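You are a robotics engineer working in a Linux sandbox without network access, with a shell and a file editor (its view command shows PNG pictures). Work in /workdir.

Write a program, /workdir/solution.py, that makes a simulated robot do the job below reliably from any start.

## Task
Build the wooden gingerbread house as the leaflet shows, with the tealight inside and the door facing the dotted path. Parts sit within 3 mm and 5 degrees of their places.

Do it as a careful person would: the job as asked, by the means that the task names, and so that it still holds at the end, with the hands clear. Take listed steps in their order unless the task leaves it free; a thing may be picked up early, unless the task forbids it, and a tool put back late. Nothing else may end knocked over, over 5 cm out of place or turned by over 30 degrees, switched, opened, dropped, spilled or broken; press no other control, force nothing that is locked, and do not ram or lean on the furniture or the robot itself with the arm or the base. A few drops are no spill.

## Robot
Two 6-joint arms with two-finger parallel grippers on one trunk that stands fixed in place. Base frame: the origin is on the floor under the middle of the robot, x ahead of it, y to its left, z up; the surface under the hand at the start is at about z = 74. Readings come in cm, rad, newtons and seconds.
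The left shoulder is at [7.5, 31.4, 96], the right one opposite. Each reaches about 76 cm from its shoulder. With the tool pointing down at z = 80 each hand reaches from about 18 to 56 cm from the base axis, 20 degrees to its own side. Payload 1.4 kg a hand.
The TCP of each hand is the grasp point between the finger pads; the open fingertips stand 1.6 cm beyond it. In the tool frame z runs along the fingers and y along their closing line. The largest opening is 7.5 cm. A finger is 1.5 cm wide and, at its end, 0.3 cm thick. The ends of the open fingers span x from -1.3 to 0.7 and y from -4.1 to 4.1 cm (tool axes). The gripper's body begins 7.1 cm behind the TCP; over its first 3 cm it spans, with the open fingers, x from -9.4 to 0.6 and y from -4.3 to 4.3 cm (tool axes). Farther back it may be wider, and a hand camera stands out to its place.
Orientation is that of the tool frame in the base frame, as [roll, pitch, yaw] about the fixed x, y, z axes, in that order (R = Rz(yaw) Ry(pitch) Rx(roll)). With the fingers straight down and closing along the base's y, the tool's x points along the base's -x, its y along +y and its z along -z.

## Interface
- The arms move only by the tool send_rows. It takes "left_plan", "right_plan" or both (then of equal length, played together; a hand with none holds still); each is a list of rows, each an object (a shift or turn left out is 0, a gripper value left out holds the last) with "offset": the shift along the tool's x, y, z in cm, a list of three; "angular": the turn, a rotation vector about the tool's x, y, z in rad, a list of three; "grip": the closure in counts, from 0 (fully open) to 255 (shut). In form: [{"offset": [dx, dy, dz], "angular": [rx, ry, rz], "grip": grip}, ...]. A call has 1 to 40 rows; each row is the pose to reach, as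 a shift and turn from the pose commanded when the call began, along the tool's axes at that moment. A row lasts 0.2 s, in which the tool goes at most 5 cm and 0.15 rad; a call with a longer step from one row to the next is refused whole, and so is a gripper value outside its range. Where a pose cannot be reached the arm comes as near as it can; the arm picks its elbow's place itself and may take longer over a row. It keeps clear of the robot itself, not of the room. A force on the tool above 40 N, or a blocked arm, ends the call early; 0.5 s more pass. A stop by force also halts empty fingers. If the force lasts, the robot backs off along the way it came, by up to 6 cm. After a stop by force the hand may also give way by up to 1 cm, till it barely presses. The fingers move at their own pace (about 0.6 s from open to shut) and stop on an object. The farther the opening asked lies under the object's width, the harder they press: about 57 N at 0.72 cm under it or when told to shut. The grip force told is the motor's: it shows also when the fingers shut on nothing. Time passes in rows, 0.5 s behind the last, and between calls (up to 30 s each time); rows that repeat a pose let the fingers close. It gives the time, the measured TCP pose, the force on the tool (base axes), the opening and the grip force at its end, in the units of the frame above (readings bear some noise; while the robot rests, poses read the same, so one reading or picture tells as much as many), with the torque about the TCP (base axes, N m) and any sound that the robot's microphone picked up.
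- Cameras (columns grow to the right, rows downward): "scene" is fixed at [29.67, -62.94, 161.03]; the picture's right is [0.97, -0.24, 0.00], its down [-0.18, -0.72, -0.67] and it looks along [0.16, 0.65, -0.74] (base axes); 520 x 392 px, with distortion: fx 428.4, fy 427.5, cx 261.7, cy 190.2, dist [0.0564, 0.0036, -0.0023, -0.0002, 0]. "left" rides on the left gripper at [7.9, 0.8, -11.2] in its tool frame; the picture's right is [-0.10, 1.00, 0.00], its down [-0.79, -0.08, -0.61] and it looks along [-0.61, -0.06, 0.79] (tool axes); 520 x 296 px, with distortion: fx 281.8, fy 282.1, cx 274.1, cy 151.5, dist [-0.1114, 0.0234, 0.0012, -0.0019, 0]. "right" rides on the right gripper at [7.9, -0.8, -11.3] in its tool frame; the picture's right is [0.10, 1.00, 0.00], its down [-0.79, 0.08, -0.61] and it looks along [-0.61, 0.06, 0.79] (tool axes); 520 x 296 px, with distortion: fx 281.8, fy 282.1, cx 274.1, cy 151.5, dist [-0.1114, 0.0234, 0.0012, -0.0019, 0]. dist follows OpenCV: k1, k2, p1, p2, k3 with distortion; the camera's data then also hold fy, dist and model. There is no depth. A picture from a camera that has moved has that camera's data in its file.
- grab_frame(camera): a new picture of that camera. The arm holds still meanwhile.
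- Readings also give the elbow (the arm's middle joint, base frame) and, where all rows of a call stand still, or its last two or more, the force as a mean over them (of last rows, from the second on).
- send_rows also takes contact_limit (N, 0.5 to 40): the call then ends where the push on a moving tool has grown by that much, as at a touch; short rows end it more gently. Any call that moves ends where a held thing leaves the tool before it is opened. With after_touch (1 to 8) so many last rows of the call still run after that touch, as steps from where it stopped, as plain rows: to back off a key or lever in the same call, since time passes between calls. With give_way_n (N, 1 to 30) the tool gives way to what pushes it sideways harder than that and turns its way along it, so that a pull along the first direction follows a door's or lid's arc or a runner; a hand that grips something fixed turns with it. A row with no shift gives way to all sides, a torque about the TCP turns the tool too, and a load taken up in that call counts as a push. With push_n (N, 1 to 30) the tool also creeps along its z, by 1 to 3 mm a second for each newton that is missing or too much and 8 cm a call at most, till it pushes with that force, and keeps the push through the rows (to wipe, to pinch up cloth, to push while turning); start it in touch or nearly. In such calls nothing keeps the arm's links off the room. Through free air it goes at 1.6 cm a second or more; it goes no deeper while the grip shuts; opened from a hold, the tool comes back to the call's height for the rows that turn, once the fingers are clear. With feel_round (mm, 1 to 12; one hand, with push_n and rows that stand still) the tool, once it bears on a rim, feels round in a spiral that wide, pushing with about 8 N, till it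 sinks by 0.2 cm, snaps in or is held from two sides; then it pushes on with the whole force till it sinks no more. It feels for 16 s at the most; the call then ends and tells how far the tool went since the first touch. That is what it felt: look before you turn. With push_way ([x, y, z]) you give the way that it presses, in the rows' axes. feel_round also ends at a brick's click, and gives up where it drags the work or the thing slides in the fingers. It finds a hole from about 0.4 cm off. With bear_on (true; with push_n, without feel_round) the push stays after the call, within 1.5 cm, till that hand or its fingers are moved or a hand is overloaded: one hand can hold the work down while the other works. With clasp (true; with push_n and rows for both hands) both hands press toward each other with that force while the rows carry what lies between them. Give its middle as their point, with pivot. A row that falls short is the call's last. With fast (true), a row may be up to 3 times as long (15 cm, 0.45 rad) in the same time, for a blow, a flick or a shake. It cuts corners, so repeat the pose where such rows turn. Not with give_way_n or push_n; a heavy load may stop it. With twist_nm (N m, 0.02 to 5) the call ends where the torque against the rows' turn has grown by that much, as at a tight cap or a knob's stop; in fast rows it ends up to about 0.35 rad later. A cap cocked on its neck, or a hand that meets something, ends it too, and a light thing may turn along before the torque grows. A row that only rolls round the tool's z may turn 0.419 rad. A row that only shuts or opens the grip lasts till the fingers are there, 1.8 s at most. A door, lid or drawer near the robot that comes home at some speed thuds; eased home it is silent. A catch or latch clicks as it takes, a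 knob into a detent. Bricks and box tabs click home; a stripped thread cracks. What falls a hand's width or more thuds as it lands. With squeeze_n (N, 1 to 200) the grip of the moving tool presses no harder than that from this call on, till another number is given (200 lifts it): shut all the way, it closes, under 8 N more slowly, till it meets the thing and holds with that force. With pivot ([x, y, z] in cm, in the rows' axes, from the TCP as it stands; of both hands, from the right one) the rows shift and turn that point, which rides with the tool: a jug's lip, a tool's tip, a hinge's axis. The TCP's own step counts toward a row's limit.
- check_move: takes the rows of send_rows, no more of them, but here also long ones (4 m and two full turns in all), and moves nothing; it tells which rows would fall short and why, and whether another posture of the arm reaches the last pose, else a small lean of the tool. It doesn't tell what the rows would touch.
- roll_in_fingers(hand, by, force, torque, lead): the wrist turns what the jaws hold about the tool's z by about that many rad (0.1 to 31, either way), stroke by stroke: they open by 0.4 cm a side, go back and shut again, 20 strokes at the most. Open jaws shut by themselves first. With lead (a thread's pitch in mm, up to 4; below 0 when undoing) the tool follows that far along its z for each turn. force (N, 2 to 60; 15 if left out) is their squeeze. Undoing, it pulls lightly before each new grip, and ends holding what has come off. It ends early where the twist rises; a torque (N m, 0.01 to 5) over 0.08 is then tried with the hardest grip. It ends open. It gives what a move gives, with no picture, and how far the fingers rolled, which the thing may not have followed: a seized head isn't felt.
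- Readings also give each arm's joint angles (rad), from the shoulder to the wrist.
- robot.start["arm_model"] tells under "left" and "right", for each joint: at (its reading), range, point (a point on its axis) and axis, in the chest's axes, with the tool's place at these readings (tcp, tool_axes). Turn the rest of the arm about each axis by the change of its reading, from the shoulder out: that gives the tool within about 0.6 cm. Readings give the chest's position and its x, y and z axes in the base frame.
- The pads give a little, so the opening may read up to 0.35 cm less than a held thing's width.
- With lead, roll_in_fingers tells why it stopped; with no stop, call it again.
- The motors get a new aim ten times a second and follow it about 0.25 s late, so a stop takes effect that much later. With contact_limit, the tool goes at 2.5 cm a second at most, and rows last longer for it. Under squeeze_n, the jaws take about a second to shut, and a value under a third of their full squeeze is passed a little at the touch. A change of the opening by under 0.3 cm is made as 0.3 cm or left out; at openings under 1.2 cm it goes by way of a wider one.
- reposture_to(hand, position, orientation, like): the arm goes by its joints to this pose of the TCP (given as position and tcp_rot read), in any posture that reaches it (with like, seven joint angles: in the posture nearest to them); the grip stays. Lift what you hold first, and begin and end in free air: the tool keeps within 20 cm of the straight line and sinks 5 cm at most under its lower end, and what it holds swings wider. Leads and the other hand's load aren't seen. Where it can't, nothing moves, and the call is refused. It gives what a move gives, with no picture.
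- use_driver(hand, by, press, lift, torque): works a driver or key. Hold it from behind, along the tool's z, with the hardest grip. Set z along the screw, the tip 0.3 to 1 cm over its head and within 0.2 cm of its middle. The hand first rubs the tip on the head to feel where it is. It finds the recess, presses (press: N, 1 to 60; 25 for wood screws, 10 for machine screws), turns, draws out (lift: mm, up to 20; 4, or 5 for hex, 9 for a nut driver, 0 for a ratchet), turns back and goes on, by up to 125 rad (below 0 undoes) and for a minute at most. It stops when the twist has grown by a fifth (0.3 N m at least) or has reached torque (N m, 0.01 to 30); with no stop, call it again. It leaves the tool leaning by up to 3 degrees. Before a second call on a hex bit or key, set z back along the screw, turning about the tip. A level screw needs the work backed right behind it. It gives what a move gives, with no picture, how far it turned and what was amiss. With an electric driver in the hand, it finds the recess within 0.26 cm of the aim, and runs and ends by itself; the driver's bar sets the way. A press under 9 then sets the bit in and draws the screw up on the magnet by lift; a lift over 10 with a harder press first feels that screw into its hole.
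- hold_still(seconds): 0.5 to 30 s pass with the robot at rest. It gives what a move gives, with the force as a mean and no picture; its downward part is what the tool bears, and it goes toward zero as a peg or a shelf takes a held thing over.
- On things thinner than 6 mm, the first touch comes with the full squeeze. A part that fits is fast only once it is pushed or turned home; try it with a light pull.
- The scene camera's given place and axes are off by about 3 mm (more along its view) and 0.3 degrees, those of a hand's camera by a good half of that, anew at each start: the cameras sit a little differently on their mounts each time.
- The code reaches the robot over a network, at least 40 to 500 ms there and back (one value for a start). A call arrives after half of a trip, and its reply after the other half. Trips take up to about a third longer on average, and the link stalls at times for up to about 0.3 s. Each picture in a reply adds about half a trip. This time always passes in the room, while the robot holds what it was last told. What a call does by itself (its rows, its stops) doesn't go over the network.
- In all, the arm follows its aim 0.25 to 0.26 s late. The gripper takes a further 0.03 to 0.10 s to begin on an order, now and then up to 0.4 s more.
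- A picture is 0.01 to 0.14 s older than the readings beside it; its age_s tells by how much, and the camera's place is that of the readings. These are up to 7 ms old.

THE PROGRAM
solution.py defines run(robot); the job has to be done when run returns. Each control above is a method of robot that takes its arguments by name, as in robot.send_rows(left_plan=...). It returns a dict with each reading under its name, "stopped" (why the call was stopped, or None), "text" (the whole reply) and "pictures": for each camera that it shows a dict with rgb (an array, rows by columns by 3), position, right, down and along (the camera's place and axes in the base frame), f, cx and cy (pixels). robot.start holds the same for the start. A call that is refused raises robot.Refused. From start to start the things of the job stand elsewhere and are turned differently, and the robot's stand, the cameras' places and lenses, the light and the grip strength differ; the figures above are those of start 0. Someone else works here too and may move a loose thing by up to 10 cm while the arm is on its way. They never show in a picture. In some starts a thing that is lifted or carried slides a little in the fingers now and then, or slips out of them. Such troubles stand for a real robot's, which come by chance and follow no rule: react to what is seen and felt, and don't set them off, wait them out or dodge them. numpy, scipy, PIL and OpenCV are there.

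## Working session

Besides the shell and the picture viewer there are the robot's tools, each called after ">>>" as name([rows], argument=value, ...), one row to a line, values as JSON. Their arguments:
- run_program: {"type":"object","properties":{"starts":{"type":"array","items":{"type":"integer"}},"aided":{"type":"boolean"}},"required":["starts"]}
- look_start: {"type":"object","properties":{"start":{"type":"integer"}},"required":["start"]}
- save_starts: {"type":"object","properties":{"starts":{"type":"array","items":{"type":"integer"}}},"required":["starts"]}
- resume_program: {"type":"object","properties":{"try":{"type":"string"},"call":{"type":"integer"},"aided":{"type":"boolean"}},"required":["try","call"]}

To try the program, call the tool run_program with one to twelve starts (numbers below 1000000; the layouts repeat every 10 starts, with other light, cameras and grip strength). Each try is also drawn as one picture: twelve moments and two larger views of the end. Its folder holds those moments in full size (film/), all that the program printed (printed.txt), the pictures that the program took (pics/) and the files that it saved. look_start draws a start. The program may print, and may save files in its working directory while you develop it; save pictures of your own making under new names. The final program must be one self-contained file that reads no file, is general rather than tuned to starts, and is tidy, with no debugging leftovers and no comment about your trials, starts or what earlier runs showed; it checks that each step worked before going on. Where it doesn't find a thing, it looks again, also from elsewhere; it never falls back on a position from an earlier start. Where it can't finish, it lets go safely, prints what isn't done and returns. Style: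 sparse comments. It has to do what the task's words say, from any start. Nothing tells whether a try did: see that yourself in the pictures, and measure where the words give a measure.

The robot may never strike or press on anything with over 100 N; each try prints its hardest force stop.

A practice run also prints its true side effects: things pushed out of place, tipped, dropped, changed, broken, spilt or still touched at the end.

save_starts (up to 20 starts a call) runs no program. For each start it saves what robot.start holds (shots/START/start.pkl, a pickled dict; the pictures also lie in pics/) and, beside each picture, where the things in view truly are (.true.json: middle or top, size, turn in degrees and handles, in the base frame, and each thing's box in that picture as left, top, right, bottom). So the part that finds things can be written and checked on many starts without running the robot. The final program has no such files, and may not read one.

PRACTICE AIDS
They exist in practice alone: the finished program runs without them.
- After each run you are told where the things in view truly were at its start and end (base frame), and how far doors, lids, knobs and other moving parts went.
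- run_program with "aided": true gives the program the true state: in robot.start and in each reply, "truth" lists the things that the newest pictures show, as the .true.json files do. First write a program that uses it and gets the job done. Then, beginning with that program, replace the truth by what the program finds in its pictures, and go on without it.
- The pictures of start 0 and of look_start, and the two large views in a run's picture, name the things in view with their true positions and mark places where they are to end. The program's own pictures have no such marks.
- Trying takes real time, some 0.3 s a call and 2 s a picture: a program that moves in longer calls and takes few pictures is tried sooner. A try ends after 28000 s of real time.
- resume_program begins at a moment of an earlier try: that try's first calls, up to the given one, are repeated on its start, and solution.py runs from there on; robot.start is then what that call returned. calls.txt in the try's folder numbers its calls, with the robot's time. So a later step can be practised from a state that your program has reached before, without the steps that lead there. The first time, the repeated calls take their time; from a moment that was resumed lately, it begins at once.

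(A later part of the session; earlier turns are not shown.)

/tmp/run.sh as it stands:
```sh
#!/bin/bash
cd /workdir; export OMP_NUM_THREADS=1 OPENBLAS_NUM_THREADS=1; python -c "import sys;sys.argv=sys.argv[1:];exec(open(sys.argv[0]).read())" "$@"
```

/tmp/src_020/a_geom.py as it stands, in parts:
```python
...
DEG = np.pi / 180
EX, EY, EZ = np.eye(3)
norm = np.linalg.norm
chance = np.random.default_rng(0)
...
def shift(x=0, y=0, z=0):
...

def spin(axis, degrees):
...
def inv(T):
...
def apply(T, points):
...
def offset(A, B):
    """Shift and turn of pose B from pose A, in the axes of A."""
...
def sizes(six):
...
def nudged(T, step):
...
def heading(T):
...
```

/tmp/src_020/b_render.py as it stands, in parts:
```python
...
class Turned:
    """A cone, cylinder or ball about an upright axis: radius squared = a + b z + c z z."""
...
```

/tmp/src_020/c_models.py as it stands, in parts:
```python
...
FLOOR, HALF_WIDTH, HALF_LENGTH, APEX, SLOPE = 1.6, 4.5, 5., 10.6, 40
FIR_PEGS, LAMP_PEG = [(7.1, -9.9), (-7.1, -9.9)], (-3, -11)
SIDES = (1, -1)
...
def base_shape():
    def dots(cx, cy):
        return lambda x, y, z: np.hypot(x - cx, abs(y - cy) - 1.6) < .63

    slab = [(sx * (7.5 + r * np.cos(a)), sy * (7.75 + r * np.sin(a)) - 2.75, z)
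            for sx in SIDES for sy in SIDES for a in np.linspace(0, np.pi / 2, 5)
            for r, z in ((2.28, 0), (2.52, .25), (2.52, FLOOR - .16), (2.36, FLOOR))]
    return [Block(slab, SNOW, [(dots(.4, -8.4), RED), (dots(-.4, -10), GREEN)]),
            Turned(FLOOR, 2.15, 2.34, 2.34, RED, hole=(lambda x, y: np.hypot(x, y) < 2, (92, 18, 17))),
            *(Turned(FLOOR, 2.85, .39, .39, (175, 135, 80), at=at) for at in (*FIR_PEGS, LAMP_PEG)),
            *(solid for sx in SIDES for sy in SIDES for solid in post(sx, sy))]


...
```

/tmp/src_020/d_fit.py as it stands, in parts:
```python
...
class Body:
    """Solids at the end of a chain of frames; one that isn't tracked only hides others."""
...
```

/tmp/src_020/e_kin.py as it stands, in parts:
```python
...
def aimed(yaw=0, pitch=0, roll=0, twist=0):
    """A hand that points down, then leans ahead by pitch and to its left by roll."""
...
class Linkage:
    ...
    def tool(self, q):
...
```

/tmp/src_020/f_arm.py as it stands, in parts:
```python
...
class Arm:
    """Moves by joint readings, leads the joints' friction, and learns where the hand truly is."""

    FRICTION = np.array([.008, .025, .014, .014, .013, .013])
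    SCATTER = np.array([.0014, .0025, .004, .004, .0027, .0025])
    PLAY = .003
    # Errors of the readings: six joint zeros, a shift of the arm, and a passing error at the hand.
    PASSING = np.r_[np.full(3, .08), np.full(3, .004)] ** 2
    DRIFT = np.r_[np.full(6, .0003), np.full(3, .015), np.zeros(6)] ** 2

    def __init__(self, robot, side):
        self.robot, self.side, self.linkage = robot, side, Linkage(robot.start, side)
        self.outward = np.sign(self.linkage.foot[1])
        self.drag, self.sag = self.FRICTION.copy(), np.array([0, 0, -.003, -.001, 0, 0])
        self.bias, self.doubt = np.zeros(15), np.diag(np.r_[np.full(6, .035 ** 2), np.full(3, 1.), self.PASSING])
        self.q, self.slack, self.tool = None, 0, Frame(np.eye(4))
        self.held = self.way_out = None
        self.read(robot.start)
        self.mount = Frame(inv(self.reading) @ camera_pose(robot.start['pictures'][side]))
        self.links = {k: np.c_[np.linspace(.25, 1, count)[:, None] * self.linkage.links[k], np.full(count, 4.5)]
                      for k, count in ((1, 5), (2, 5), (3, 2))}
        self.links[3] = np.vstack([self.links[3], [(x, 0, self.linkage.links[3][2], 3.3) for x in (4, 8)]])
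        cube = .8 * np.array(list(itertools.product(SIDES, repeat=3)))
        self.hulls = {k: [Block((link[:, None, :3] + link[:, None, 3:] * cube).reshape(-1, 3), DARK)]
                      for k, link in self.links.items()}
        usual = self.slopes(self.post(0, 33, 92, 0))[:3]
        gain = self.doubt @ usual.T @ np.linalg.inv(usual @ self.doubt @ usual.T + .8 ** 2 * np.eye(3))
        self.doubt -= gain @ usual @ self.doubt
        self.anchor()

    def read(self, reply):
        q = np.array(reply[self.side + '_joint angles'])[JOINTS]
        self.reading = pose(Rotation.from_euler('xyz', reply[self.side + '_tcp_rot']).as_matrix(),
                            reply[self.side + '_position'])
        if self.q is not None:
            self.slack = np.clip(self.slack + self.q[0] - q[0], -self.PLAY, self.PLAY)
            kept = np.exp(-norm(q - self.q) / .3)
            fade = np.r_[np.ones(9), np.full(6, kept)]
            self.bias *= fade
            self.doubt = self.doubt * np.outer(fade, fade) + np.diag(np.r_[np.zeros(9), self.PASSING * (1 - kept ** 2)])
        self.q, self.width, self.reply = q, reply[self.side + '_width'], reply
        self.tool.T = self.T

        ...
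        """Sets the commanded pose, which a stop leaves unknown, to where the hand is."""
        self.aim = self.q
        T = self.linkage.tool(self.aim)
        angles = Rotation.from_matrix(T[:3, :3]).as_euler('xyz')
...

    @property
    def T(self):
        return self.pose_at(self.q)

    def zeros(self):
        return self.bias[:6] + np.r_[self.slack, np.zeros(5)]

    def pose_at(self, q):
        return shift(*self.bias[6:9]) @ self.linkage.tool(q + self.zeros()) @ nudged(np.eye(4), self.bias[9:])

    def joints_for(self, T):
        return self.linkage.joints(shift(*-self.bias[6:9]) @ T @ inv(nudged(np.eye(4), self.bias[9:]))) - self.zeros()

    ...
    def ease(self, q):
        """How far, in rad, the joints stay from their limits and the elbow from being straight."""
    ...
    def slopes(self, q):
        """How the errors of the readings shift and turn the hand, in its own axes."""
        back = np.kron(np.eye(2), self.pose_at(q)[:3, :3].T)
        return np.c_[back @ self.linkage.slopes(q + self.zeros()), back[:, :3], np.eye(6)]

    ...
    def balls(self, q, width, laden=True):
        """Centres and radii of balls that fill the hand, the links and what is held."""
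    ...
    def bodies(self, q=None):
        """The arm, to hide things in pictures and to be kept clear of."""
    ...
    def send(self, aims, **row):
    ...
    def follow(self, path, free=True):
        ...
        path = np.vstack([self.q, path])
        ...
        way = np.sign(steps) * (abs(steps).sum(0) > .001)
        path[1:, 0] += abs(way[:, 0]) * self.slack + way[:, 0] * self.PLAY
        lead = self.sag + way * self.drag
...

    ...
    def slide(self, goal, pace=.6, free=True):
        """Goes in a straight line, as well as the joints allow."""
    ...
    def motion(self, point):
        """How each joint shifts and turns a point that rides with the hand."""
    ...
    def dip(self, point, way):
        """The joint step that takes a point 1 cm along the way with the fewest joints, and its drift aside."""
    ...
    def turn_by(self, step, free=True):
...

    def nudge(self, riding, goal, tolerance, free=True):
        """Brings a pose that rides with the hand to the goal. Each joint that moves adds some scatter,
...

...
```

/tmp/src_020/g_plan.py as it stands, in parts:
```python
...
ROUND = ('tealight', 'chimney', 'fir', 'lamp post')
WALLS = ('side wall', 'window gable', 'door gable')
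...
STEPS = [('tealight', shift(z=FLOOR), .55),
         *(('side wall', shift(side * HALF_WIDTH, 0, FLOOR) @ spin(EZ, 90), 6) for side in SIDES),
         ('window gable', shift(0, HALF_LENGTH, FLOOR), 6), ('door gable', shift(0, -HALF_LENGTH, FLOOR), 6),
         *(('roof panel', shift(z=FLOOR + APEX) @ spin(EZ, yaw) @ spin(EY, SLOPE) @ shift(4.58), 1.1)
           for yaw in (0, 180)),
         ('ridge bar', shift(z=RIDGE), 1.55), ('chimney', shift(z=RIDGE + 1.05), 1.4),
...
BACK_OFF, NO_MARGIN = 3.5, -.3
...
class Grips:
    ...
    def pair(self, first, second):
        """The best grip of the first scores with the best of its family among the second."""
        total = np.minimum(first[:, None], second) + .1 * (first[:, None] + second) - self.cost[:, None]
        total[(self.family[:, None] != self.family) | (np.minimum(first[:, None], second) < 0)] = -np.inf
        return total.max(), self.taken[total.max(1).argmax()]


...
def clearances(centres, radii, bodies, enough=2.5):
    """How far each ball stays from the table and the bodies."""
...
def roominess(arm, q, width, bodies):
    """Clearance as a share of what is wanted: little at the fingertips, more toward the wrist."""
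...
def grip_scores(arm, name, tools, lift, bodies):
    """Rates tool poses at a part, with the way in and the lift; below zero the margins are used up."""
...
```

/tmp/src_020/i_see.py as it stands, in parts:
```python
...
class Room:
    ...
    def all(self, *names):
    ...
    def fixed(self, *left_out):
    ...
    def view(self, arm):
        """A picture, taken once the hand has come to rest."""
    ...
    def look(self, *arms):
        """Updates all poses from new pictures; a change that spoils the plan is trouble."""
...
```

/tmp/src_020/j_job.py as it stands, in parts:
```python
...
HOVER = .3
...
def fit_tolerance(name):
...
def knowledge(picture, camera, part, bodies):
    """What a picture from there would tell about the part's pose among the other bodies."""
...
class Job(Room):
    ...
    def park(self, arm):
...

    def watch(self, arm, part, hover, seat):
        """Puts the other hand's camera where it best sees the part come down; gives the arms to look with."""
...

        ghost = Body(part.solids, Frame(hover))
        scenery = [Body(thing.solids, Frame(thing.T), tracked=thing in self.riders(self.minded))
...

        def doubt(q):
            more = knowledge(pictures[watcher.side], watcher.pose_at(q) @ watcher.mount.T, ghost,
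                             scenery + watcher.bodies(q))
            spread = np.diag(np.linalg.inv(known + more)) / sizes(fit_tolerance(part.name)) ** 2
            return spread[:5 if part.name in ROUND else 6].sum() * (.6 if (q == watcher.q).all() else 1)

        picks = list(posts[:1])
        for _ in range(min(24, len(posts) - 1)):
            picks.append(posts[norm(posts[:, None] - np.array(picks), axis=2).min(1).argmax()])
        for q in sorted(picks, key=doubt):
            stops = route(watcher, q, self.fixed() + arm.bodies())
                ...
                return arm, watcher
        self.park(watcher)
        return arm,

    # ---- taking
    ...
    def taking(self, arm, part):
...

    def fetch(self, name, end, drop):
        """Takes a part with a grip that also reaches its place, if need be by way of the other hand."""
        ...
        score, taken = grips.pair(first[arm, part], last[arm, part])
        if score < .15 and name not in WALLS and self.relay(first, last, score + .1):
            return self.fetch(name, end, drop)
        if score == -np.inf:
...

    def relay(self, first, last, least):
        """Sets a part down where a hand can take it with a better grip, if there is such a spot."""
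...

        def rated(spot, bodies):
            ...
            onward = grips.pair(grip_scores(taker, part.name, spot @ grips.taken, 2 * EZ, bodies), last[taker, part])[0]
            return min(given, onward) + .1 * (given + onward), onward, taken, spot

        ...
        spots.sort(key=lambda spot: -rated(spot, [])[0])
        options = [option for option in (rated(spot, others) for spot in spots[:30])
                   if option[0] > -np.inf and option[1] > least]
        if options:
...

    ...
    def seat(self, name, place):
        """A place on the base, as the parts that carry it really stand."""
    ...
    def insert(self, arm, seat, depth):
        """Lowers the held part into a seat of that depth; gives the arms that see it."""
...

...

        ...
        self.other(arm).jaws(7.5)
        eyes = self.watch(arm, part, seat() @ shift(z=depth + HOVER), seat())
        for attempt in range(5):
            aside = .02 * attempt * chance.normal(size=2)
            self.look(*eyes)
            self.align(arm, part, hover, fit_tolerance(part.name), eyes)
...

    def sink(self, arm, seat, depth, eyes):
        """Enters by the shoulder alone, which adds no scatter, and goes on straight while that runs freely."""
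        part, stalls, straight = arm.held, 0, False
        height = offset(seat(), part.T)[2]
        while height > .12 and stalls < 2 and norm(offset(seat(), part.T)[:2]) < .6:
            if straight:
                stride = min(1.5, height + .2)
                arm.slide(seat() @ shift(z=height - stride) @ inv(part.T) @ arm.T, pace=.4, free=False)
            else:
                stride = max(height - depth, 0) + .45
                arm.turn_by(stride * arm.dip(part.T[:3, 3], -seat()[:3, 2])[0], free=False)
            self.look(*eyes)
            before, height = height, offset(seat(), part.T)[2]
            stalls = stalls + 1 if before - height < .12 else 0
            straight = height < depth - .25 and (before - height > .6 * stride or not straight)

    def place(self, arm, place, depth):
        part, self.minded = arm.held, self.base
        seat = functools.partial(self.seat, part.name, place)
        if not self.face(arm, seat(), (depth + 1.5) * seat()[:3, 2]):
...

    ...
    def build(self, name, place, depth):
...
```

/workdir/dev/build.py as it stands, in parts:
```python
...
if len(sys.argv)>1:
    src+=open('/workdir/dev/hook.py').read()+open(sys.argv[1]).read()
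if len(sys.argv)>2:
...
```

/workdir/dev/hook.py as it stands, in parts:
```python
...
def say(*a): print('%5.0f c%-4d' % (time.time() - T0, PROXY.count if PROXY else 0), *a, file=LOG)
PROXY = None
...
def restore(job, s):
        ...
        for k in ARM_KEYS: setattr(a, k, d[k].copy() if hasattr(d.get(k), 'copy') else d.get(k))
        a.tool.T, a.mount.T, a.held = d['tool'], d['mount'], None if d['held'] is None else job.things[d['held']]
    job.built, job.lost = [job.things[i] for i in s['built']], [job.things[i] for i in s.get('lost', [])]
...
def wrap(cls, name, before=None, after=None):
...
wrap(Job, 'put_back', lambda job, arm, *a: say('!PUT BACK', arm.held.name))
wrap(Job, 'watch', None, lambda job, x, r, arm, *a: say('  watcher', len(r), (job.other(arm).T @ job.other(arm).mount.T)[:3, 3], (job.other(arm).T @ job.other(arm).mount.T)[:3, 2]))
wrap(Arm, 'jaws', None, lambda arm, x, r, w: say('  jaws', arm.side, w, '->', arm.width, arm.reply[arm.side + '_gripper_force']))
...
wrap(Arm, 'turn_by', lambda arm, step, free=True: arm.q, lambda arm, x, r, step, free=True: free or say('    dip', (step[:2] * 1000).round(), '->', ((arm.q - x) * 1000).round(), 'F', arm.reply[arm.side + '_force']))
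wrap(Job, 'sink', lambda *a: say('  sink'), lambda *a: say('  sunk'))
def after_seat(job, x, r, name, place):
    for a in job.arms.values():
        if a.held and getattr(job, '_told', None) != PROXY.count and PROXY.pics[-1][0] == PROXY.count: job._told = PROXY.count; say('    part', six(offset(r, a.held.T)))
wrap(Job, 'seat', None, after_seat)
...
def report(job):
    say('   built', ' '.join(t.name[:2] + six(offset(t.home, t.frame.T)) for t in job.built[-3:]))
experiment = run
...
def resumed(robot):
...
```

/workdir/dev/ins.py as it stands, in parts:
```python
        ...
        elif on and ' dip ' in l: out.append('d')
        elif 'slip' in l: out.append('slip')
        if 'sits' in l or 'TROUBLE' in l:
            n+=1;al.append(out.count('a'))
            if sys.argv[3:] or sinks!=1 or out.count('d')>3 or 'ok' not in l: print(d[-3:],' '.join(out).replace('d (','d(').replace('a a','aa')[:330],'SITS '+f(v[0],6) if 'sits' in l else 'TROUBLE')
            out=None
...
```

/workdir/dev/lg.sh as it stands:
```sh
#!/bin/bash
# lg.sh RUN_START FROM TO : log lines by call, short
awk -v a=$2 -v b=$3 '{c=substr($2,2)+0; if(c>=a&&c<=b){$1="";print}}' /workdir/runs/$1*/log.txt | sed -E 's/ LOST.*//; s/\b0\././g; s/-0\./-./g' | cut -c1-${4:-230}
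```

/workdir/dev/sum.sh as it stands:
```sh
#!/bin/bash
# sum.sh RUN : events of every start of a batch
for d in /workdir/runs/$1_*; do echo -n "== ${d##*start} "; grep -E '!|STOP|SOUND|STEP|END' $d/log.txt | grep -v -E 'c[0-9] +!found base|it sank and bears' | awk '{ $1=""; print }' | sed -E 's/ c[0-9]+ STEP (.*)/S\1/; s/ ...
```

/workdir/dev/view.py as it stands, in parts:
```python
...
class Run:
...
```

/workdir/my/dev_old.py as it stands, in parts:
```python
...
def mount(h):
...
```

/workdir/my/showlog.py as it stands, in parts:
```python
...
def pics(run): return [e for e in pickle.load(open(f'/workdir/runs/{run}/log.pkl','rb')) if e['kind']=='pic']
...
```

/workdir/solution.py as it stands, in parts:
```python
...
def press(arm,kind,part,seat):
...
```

```bash
cd /workdir && cat > /tmp/t.py <<'E'
exec(open('dev/view.py').read().split("if __name__")[0])
r=Run('020_start146');j=r.job
m=[x for x in r.recs if x['kind']=='state'][-3];restore(j,m['after'])
part=j.all('chimney')[0];print(part.T[:3,3],[t.name for t in j.lost])
g=j.grips['chimney']
for side,a in j.arms.items():
    tools=part.T@g.taken
    s0=grip_scores(a,'chimney',tools,1.5*EZ,[]);s=j.taking(a,part)
    end=j.seat('chimney',STEPS[8][1]);l=grip_scores(a,'chimney',end@g.held,2.9*EZ,j.fixed(part))
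    print(side,s0.max(),s.max(),l.max(),g.pair(s,l)[0])
    k=s0.argmax();print(k//24*5,k%24*15,a.joints_for(tools[k]))
    for pitch in range(40,86,5):
        T=np.array([part.T@spin(EZ,yaw)@shift(0,0,1.3+.25*np.cos(pitch*DEG)+.4*np.sin(pitch*DEG))@aimed(0,pitch)@shift(-.15,0,-1.35) for yaw in range(0,360,5)])
        e=grip_scores(a,'chimney',T,1.5*EZ,[]);k=e.argmax()
        if side=='right':print(pitch,e.max().round(2),roominess(a,a.joints_for(T[k]),4.2,j.fixed(part)).round(2),a.joints_for(T[k]))
print(a.linkage.range.T, a.linkage.links,a.linkage.hand)
E
/tmp/run.sh /tmp/t.py; bash dev/lg.sh 020_start143 915 930 150
```

```text
[ 73.51 -25.93  74.  ] []
left -6.666666666666667 -6.666666666666667 1.1 -inf
0 0 [0.64  nan  nan  nan 1.56 1.34]
right 1.0 -0.18192067958124197 1.1 -inf
55 330 [ 0.04  1.33  0.81  0.12  1.48 -0.08]
40 -6.67 nan [-0.02   nan   nan   nan  1.14 -0.57]
45 -6.67 nan [-0.03   nan   nan   nan  1.09 -0.55]
50 0.05 -0.35 [ 0.06  1.45  0.52  0.39  1.57 -0.01]
55 1.0 0.11 [0.08 1.33 0.81 0.12 1.65 0.05]
60 1.0 -0.39 [0.14 1.34 0.85 0.02 1.94 0.21]
65 1.0 -1.32 [ 0.18  1.39  0.8  -0.02  2.15  0.29]
70 1.0 -2.24 [-0.1   1.42  0.82 -0.13  0.86 -0.33]
75 1.0 -3.14 [-0.11  1.43  0.9  -0.32  0.83 -0.26]
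80 1.0 -4.03 [-0.11  1.46  0.93 -0.5   0.8  -0.19]
85 1.0 -4.89 [-0.12  1.51  0.93 -0.67  0.78 -0.1 ]
[[-2.58 -1.54  0.03 -1.54  0.03 -2.06]
 [ 3.02  2.06  3.05  1.54  3.11  2.06]] [[ 2.    0.    4.09]
 [ 0.   -0.   26.4 ]
 [24.5   0.    6.  ]
 [-0.    0.   -7.4 ]] [ 4.4   0.   16.63]
 c915 dip [ . 11.] -> [ 1. 7. . -6. . .] F [-1.5, .7, .7]
 c917 look l+r ba:567/597 ho:105/107 ro:180/189 la:201/218 fi:114/130 fi:227/241 si:225/226 do:180/183 | l[-.02 -.01 -.00 -.0 -.0 -.0] r[-.00 .01 -.00
 c917 part [-.09 -.03 1.05 -1.0 1.7 -1.6]
 c918 dip [ . 11.] -> [-1. 11. . -8. . .] F [-1.0, 1.1, -1.7]
 c920 look l+r ba:552/577 ho:104/105 ro:189/201 la:208/216 fi:113/128 fi:220/239 si:215/216 do:185/187 | l[-.01 -.00 .01 -.0 -.0 .0] r[.00 .01 -.01 -.
 c920 part [-.08 -.05 .71 -1.4 1.8 -1.6]
 c921 slide [-.69 .02 -.64 .9 2.3 1.3] -> [-.22 .09 -.20 -.1 .1 -.0] F [-1.4, .5, 2.4] w 2.92
 c923 look l+r ba:558/572 ho:101/105 ro:145/154 la:191/199 fi:111/127 fi:231/234 si:189/189 do:207/208 | l[.04 -.08 .04 .1 .1 .1] r[-.02 .01 .00 -.0 .
 c923 part [-.01 -.04 .04 -.1 .2 -.0]
 c923 sunk
 c924 jaws left 4.800000000000001 -> 4.84 .0
 c925 slide [-.01 -.03 3.50 .1 -.0 -.0] -> [-.51 -.01 .08 .1 -.7 .3] F [2.1, -.4, .4] w 4.84
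 c927 look l+r ba:560/579 ho:141/147 ro:237/246 la:228/229 fi:109/115 fi:259/260 ri:60/83 si:145/145 do:256/259 | l[-.02 .07 -.03 -.1 -.0 -.0] r[.01 -
 c927 sits [.00 -.03 .05 -.1 .4 -.0] ok
 c927 built la[.01 .01 -.01 .1 -.1 -.0] fi[-.02 -.01 .03 -.1 .1 .0] fi[.00 -.03 .05 -.1 .4 -.0]
 c927 !TROUBLE left arm: no clear way back
 c928 travel right 1 to [ 25.14 -49.12 101.99] qerr [-9 -1 1 -3 -2 -3]
 c929 travel left 2 to [ 25.14 49.16 102.11] qerr [-4 -4 -1 -3 -6 -1]
 c929 END
```

```bash
cd /workdir && cat > /tmp/t.py <<'E'
exec(open('dev/view.py').read().split("if __name__")[0])
r=Run('020_start146');j=r.job
m=[x for x in r.recs if x['kind']=='state'][-3];restore(j,m['after'])
part=j.all('chimney')[0];a=j.arms['right']
for pitch in (50,52,55,58):
  for yaw in (-5,5):
    T=part.T@spin(EZ,yaw-heading(part.T))@shift(0,0,1.3+.25*np.cos(pitch*DEG)+.4*np.sin(pitch*DEG))@aimed(0,pitch)@shift(-.15,0,-1.35)
    q=a.joints_for(T);c,rad=a.balls(q,4.2,False);cl=clearances(c,rad,j.fixed(part))
    print(pitch,yaw,q,'ease %.2f'%a.ease(q),roominess(a,q,4.2,j.fixed(part)).round(2),[(apply(inv(T),c[k]).round(1),c[k].round(1),rad[k].round(1),cl[k].round(2)) for k in np.argsort(cl)[:1]])
print(a.mount.T)
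E
/tmp/run.sh /tmp/t.py
```

```text
50 -5 [0.08 1.48 0.45 0.43 1.7  0.1 ] ease -0.02 -0.47 [(array([ 23. ,  -9. , -58.5]), array([ 12.4, -29.7,  96.7]), np.float64(4.5), np.float64(-0.75))]
50 5 [ 0.05  1.45  0.52  0.39  1.54 -0.04] ease 0.01 -0.35 [(array([ 23.3,   1.3, -59.1]), array([ 12.4, -29.9,  96.9]), np.float64(4.5), np.float64(-0.56))]
52 -5 [0.09 1.4  0.63 0.29 1.7  0.09] ease 0.07 -0.16 [(array([ 20.5,  -9. , -59.6]), array([ 12.4, -29.7,  97.2]), np.float64(4.5), np.float64(-0.26))]
52 5 [ 0.05  1.38  0.67  0.26  1.54 -0.04] ease 0.08 -0.09 [(array([ 20.8,   1.3, -60.2]), array([ 12.4, -29.9,  97.4]), np.float64(4.5), np.float64(-0.14))]
55 -5 [0.09 1.34 0.79 0.14 1.71 0.09] ease 0.15 0.08 [(array([ 17. ,  -9. , -60.9]), array([ 12.3, -29.6,  97.6]), np.float64(4.5), np.float64(0.12))]
55 5 [ 0.05  1.33  0.82  0.11  1.54 -0.04] ease 0.16 0.13 [(array([ 17.3,   1.3, -61.5]), array([ 12.3, -30. ,  97.7]), np.float64(4.5), np.float64(0.21))]
58 -5 [0.09 1.31 0.91 0.   1.72 0.08] ease 0.20 -0.02 [(array([  8.5,  -0.8, -12.1]), array([ 57.6, -25.3,  75.9]), np.float64(1.9), np.float64(-0.03))]
58 5 [ 0.05  1.3   0.93 -0.02  1.53 -0.04] ease 0.22 -0.02 [(array([  8.5,  -0.8, -12.1]), array([ 57.8, -28.1,  75.9]), np.float64(1.9), np.float64(-0.03))]
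[[  0.1   -0.79  -0.61   7.74]
 [  1.     0.08   0.06  -0.73]
 [ -0.    -0.61   0.79 -11.2 ]
 [  0.     0.     0.     1.  ]]
```

```bash
cd /workdir && cat > /tmp/t.py <<'E'
from dev.sub import sub
sub('f_arm.py',
('''    PLAY = .003
    # Errors of the readings: six joint zeros, a shift of the arm, and a passing error at the hand.
''','''    STIFFNESS = np.array([80, 80, 90, 30, 15, 15])
    # Errors of the readings: six joint zeros, a shift of the arm, the first joint's play, a passing error at the hand.
    LASTING = np.r_[np.full(6, .035), np.full(3, 1.), .0012] ** 2
'''),
("np.full(3, .015), np.zeros(6)]","np.full(3, .015), .0001, np.zeros(6)]"),
("np.zeros(15), np.diag(np.r_[np.full(6, .035 ** 2), np.full(3, 1.), self.PASSING])","np.r_[np.zeros(9), .0012, np.zeros(6)], np.diag(np.r_[self.LASTING, self.PASSING])"),
('''np.linspace(.25, 1, count)[:, None] * self.linkage.links[k], np.full(count, 4.5)]
                      for k, count in ((1, 5), (2, 5), (3, 2))}''','''np.linspace(first, 1, count)[:, None] * self.linkage.links[k], np.full(count, 4.5)]
                      for k, first, count in ((1, .6, 3), (2, .25, 5), (3, .25, 2))}'''),
("np.clip(self.slack + self.q[0] - q[0], -self.PLAY, self.PLAY)","np.clip(self.slack + (self.q[0] - q[0]) / self.play, -1, 1)"),
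('''            fade = np.r_[np.ones(9), np.full(6, kept)]
            self.bias *= fade
            self.doubt = self.doubt * np.outer(fade, fade) + np.diag(np.r_[np.zeros(9), self.PASSING * (1 - kept ** 2)])
''','''            fade = np.r_[np.ones(10), np.full(6, kept)]
            self.bias *= fade
            self.doubt *= np.outer(fade, fade)
            self.doubt[10:, 10:] += np.diag(self.PASSING * (1 - kept ** 2))
'''),
('''    def zeros(self):
        return self.bias[:6] + np.r_[self.slack, np.zeros(5)]
''','''    @property
    def play(self):
        return max(self.bias[9], .0002)

    def zeros(self):
        return self.bias[:6] + np.r_[self.slack * self.play, np.zeros(5)]
'''),
("@ nudged(np.eye(4), self.bias[9:])\n\n    def joints_for","@ nudged(np.eye(4), self.bias[10:])\n\n    def joints_for"),
("inv(nudged(np.eye(4), self.bias[9:])))","inv(nudged(np.eye(4), self.bias[10:])))"),
("        return np.c_[back @ self.linkage.slopes(q + self.zeros()), back[:, :3], np.eye(6)]","        J = back @ self.linkage.slopes(q + self.zeros())\n        return np.c_[J, back[:, :3], self.slack * J[:, 0], np.eye(6)]"),
("abs(way[:, 0]) * self.slack + way[:, 0] * self.PLAY","(abs(way[:, 0]) * self.slack + way[:, 0]) * self.play"),
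('''    def nudge(self, riding, goal''','''    def press(self, point, force):
        """Loads each soft joint by its share of a force, in newtons, at a point of the hand; then eases off."""
        lead = force @ self.motion(point)[:3] / 100 / self.STIFFNESS
        lead[:2] += np.clip(lead[:2], -self.drag[:2], self.drag[:2])
        self.send([self.q + self.sag + min(row / 4, 1) * lead for row in range(1, 7)])
        self.send([self.q + self.sag])

    def nudge(self, riding, goal'''),
)
sub('c_models.py',
("[(7.1, -9.9), (-7.1, -9.9)]","[(7.11, -9.91), (-7.11, -9.91)]"),
("            *(Turned(FLOOR, 2.85, .39, .39, (175, 135, 80), at=at) for at in (*FIR_PEGS, LAMP_PEG)),\n",
 "            *(Turned(*span, .4, r, (175, 135, 80), at=at) for at in (*FIR_PEGS, LAMP_PEG)\n              for span, r in (((FLOOR, 2.81), .4), ((2.81, 2.96), .25))),\n"))
sub('g_plan.py',
('''        total = np.minimum(first[:, None], second) + .1 * (first[:, None] + second) - self.cost[:, None]
        total[(self.family[:, None] != self.family) | (np.minimum(first[:, None], second) < 0)] = -np.inf
''','''        least = np.minimum(first[:, None], second)
        total = least + .1 * (first[:, None] + second) - self.cost[:, None]
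        total[(self.family[:, None] != self.family) | (least < .6 * NO_MARGIN)] = -np.inf
'''))
sub('j_job.py',
("def watch(self, arm, part, hover, seat):","def watch(self, arm, part, hover, seat, elsewhere):"),
('''        ghost = Body(part.solids''','''        if elsewhere:
            posts = posts[(watcher.pose_at(posts) @ watcher.mount.T)[:, :3, 2] @ (watcher.T @ watcher.mount.T)[:3, 2] < .85]

        ghost = Body(part.solids'''),
('''        self.park(watcher)
        return arm,
''','''        self.park(watcher)
        return arm,
'''),
("def fetch(self, name, end, drop):","def fetch(self, name, end, drop, relays=2):"),
('''name not in WALLS and self.relay(first, last, score + .1):
            return self.fetch(name, end, drop)''','''relays and name not in WALLS and self.relay(first, last, score + .1):
            return self.fetch(name, end, drop, relays - 1)'''),
("return min(given, onward) + .1 * (given + onward), onward, taken, spot","return min(given, onward) + .1 * (given + onward), min(given, onward), taken, spot"),
('''        options = [option for option in (rated(spot, others) for spot in spots[:30])
                   if option[0] > -np.inf and option[1] > least]''','''        options = [option for option in (rated(spot, others) for spot in spots[:30]) if option[1] > least]'''),
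('''        eyes = self.watch(arm, part, seat() @ shift(z=depth + HOVER), seat())
        for attempt in range(5):
            aside = .02 * attempt * chance.normal(size=2)
''','''        for attempt in range(6):
            if attempt % 2 == 0:
                eyes = self.watch(arm, part, seat() @ shift(z=depth + HOVER), seat(), elsewhere=attempt > 0)
            aside = .015 * attempt * chance.normal(size=2)
'''),
(('    def sink(self','    def place('),'''    def sink(self, arm, seat, depth, eyes):
        """Enters by the shoulder alone, which adds no scatter, goes on straight, and presses where the part catches."""
        part, stalls = arm.held, 0
        height = offset(seat(), part.T)[2]
        while height > .12 + .07 * stalls and stalls < 3 and norm(offset(seat(), part.T)[:2]) < .6:
            down, wanted = -seat()[:3, 2], min(height - .15, depth - .25)
            if stalls:
                arm.press(part.T[:3, 3], (1 + 4 * stalls) * down)
            elif height > depth - .25:
                arm.turn_by((height - depth + .5) * arm.dip(part.T[:3, 3], down)[0], free=False)
            else:
                stride = min(1.5, height + .2)
                wanted = height - .4 * stride
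                arm.slide(seat() @ shift(z=height - stride) @ inv(part.T) @ arm.T, pace=.4, free=False)
            self.look(*eyes)
            height = offset(seat(), part.T)[2]
            stalls = stalls + 1 if height > wanted else 0

'''))
s=open('dev/hook.py').read()
s=s.replace("        a.tool.T, a.mount.T, a.held =","""        if len(a.bias) == 15: a.bias = np.insert(a.bias, 9, .003); a.doubt = np.insert(np.insert(a.doubt, 9, 0, 0), 9, 0, 1); a.doubt[9, 9] = .001 ** 2; a.slack /= .003
        a.tool.T, a.mount.T, a.held =""")
s=s.replace("wrap(Job, 'sink',","wrap(Arm, 'press', lambda arm, p, f: arm.q, lambda arm, x, r, p, f: say('    press %.0f' % norm(f), ((arm.q - x) * 1000).round()))\nwrap(Job, 'sink',")
s=s.replace("for t in job.built[-3:]))","for t in job.built[-3:]), 'play', [round(a.play * 1e3, 1) for a in job.arms.values()])")
open('dev/hook.py','w').write(s)
s=open('dev/ins.py').read()
s=s.replace("        elif 'slip' in l","        elif on and ' press ' in l: out.append('P')\n        elif 'watcher' in l and sinks: out.append('W')\n        elif 'slip' in l").replace(".replace('d (','d(')",".replace('d (','d(').replace('P (','P(')").replace("out.count('d')>3","out.count('P')>2")
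open('dev/ins.py','w').write(s)
E
/tmp/run.sh /tmp/t.py && cat > dev/e4.py <<'E'
def experiment(robot):
    job=resumed(robot);arm=job.arms['left'];part=arm.held
    name,place,depth=STEPS[len(job.built)]
    job.build(name,place,depth);job.build(*STEPS[len(job.built)])
E
python dev/build.py dev/e4.py 020_start140 275
```

```text
(no output)
```

>>> resume_program(try="020_start140", call=275)

```text
start 140: the program ran to its end; ended at 606 s after 0 calls; force stops 0; side effects: house back is still touched; picture: runs/024_start140/film.png
truly, at the start (base frame, cm): snowy house base middle [57.7, 2.3, 77.8], turned -84.0 degrees; door gable middle [59.1, 37.8, 81.0], turned -82.0 degrees; window gable middle [60.6, 26.3, 81.0], turned -82.0 degrees; side wall middle [54.3, 37.2, 77.9], turned -82.0 degrees; side wall middle [55.8, 25.7, 77.9], turned -82.0 degrees; roof panel middle [51.6, -17.4, 75.2], turned -88.0 degrees; roof panel middle [51.2, -29.5, 75.2], turned -91.0 degrees; ridge bar middle [67.7, -18.0, 75.2], turned -12.0 degrees; chimney middle [62.7, -34.8, 75.6], turned -100.0 degrees; battery tealight middle [42.5, 11.2, 75.8], turned -111.0 degrees; wooden fir middle [36.4, 19.5, 77.1], turned -61.0 degrees; wooden fir middle [44.5, 29.1, 77.1], turned -108.0 degrees; striped lamp post middle [49.1, 35.8, 77.1], turned -84.0 degrees; slotted wall holder middle [57.5, 31.8, 75.1], turned -82.0 degrees
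truly, at the end (base frame, cm): snowy house base middle [57.7, 2.3, 77.8], turned -84.0 degrees; door gable middle [59.1, 37.8, 81.0], turned -83.0 degrees; window gable middle [60.4, 26.3, 83.3], turned -82.0 degrees; side wall middle [60.9, -1.9, 78.7], turned 6.0 degrees; roof panel middle [51.6, -17.4, 75.2], turned -88.0 degrees; roof panel middle [51.2, -29.5, 75.2], turned -91.0 degrees; ridge bar middle [67.7, -18.0, 75.2], turned -12.0 degrees; chimney middle [62.7, -34.8, 75.6], turned -100.0 degrees; wooden fir middle [36.4, 19.5, 77.1], turned -61.0 degrees; wooden fir middle [44.5, 29.1, 77.1], turned -108.0 degrees; striped lamp post middle [49.1, 35.8, 77.1], turned -84.0 degrees; slotted wall holder middle [57.5, 31.7, 75.1], turned -82.0 degrees; house leaflet middle [83.0, 11.1, 87.3], turned -87.0 degrees
crash
```

```bash
cd /workdir && sed -i 's/\[:330\]/[:600]/' dev/ins.py; python dev/ins.py 024 . all; bash dev/sum.sh 024; grep -E 'built|Error|press|watcher' runs/024*/log.txt | cut -c1-200
```

```text
0 insertions; extra aligns [0, 0, 0, 0, 0, 0, 0, 0]
== 140 S-1; c275 CRASH Traceback (most recent call last):;; a.held and getattr(job, '_told', None) = PROXY.count and PROXY.pics[-; c275 END;
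    job.build(name,place,depth);job.build(*STEPS[len(job.built)])
IndexError: list index out of range
```

```bash
cd /workdir && cat > /tmp/t.py <<'E'
from dev.sub import sub
sub('j_job.py',
('''        if elsewhere:
            posts = posts[(watcher.pose_at(posts) @ watcher.mount.T)[:, :3, 2] @ (watcher.T @ watcher.mount.T)[:3, 2] < .85]

''',''),
(('        def doubt(q):','        picks = list'),'''        def doubt(q):
            camera = watcher.pose_at(q) @ watcher.mount.T
            more = knowledge(pictures[watcher.side], camera, ghost, scenery + watcher.bodies(q))
            spread = np.diag(np.linalg.inv(known + more)) / sizes(fit_tolerance(part.name)) ** 2
            habit = .6 if (q == watcher.q).all() else 1
            if elsewhere and camera[:3, 2] @ (watcher.T @ watcher.mount.T)[:3, 2] > .85:
                habit = 6
            return spread[:5 if part.name in ROUND else 6].sum() * habit

'''))
s=open('dev/hook.py').read()
s=s.replace("and PROXY.pics[-1][0]","and PROXY.pics and PROXY.pics[-1][0]").replace("lambda job, x, r, arm, *a: say('  watcher'","lambda job, x, r, arm, *a, **k: say('  watcher'")
open('dev/hook.py','w').write(s)
E
/tmp/run.sh /tmp/t.py; python dev/build.py dev/e4.py 020_start140 275
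```

```text
(no output)
```

>>> resume_program(try="020_start140", call=275)

```text
start 140: the program ran to its end; ended at 773 s after 80 calls; force stops 0; side effects: none; picture: runs/025_start140/film.png
truly, at the start (base frame, cm): snowy house base middle [57.7, 2.3, 77.8], turned -84.0 degrees; door gable middle [59.1, 37.8, 81.0], turned -82.0 degrees; window gable middle [60.6, 26.3, 81.0], turned -82.0 degrees; side wall middle [54.3, 37.2, 77.9], turned -82.0 degrees; side wall middle [55.8, 25.7, 77.9], turned -82.0 degrees; roof panel middle [51.6, -17.4, 75.2], turned -88.0 degrees; roof panel middle [51.2, -29.5, 75.2], turned -91.0 degrees; ridge bar middle [67.7, -18.0, 75.2], turned -12.0 degrees; chimney middle [62.7, -34.8, 75.6], turned -100.0 degrees; battery tealight middle [42.5, 11.2, 75.8], turned -111.0 degrees; wooden fir middle [36.4, 19.5, 77.1], turned -61.0 degrees; wooden fir middle [44.5, 29.1, 77.1], turned -108.0 degrees; striped lamp post middle [49.1, 35.8, 77.1], turned -84.0 degrees; slotted wall holder middle [57.5, 31.8, 75.1], turned -82.0 degrees
truly, at the end (base frame, cm): snowy house base middle [57.7, 2.3, 77.8], turned -84.0 degrees; door gable middle [55.4, 2.1, 81.8], turned -84.0 degrees; window gable middle [65.4, 3.1, 81.8], turned -84.0 degrees; side wall middle [60.9, -1.9, 78.7], turned 6.0 degrees; side wall middle [59.9, 7.1, 78.7], turned 6.0 degrees; roof panel middle [51.6, -17.4, 75.2], turned -88.0 degrees; roof panel middle [51.2, -29.5, 75.2], turned -91.0 degrees; ridge bar middle [67.7, -18.0, 75.2], turned -12.0 degrees; battery tealight middle [60.4, 2.6, 77.4], turned -40.0 degrees; wooden fir middle [36.4, 19.5, 77.1], turned -61.0 degrees; wooden fir middle [44.5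, 29.1, 77.1], turned -108.0 degrees; striped lamp post middle [49.1, 35.8, 77.1], turned -84.0 degrees; house leaflet middle [83.0, 11.1, 87.3], turned -87.0 degrees; slotted wall holder middle [57.5, 31.7, 75.1], turned -82.0 degrees
```

```bash
cd /workdir && python dev/ins.py 025 . all; bash dev/sum.sh 025; grep -E 'built|Error|press|watcher' runs/025*/log.txt | cut -c1-200
```

```text
140 wind c275 A(-.04 .07) d(-.01 .02 5.69) (-.08 .09 3.83) (-.01 .05 2.47) (-.01 .04 1.22) (.02 .01 .04) SITS .01 -.05 .03 -.4 -.2 -.7
140 door c320 A(.01 .05) d(-.07 -.01 5.32) (-.04 .02 3.96) (.03 -.02 2.40) (.07 -.03 1.01) (.03 -.02 .05) SITS .03 -.06 .04 -.3 -.2 -.5
2 insertions; extra aligns [2, 0, 0, 0, 0, 0, 0, 0]
== 140 S-1; c355 END;
    6 c277    watcher 2 [ 41.16 -21.4   88.92] [ 0.63  0.71 -0.3 ]
   34 c306     built si[0.03 -0.02 0.01 -0.3 -0.0 0.2] si[0.02 -0.00 -0.00 -0.1 0.2 -0.1] wi[0.01 -0.05 0.03 -0.4 -0.2 -0.7] play [np.float64(2.3), np.float64(2.9)]
   57 c324    watcher 2 [ 48.01 -25.79  87.88] [ 0.3  0.9 -0.3]
   87 c355     built si[0.02 -0.01 -0.02 0.0 0.3 -0.4] wi[0.02 0.00 0.02 -0.3 0.1 0.0] do[0.03 -0.06 0.04 -0.3 -0.2 -0.5] play [np.float64(1.4), np.float64(3.0)]
```

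```bash
cd /workdir && python dev/build.py dev/e0.py && rm -rf /tmp/src_026 && cp -r src /tmp/src_026
```

```text
(no output)
```

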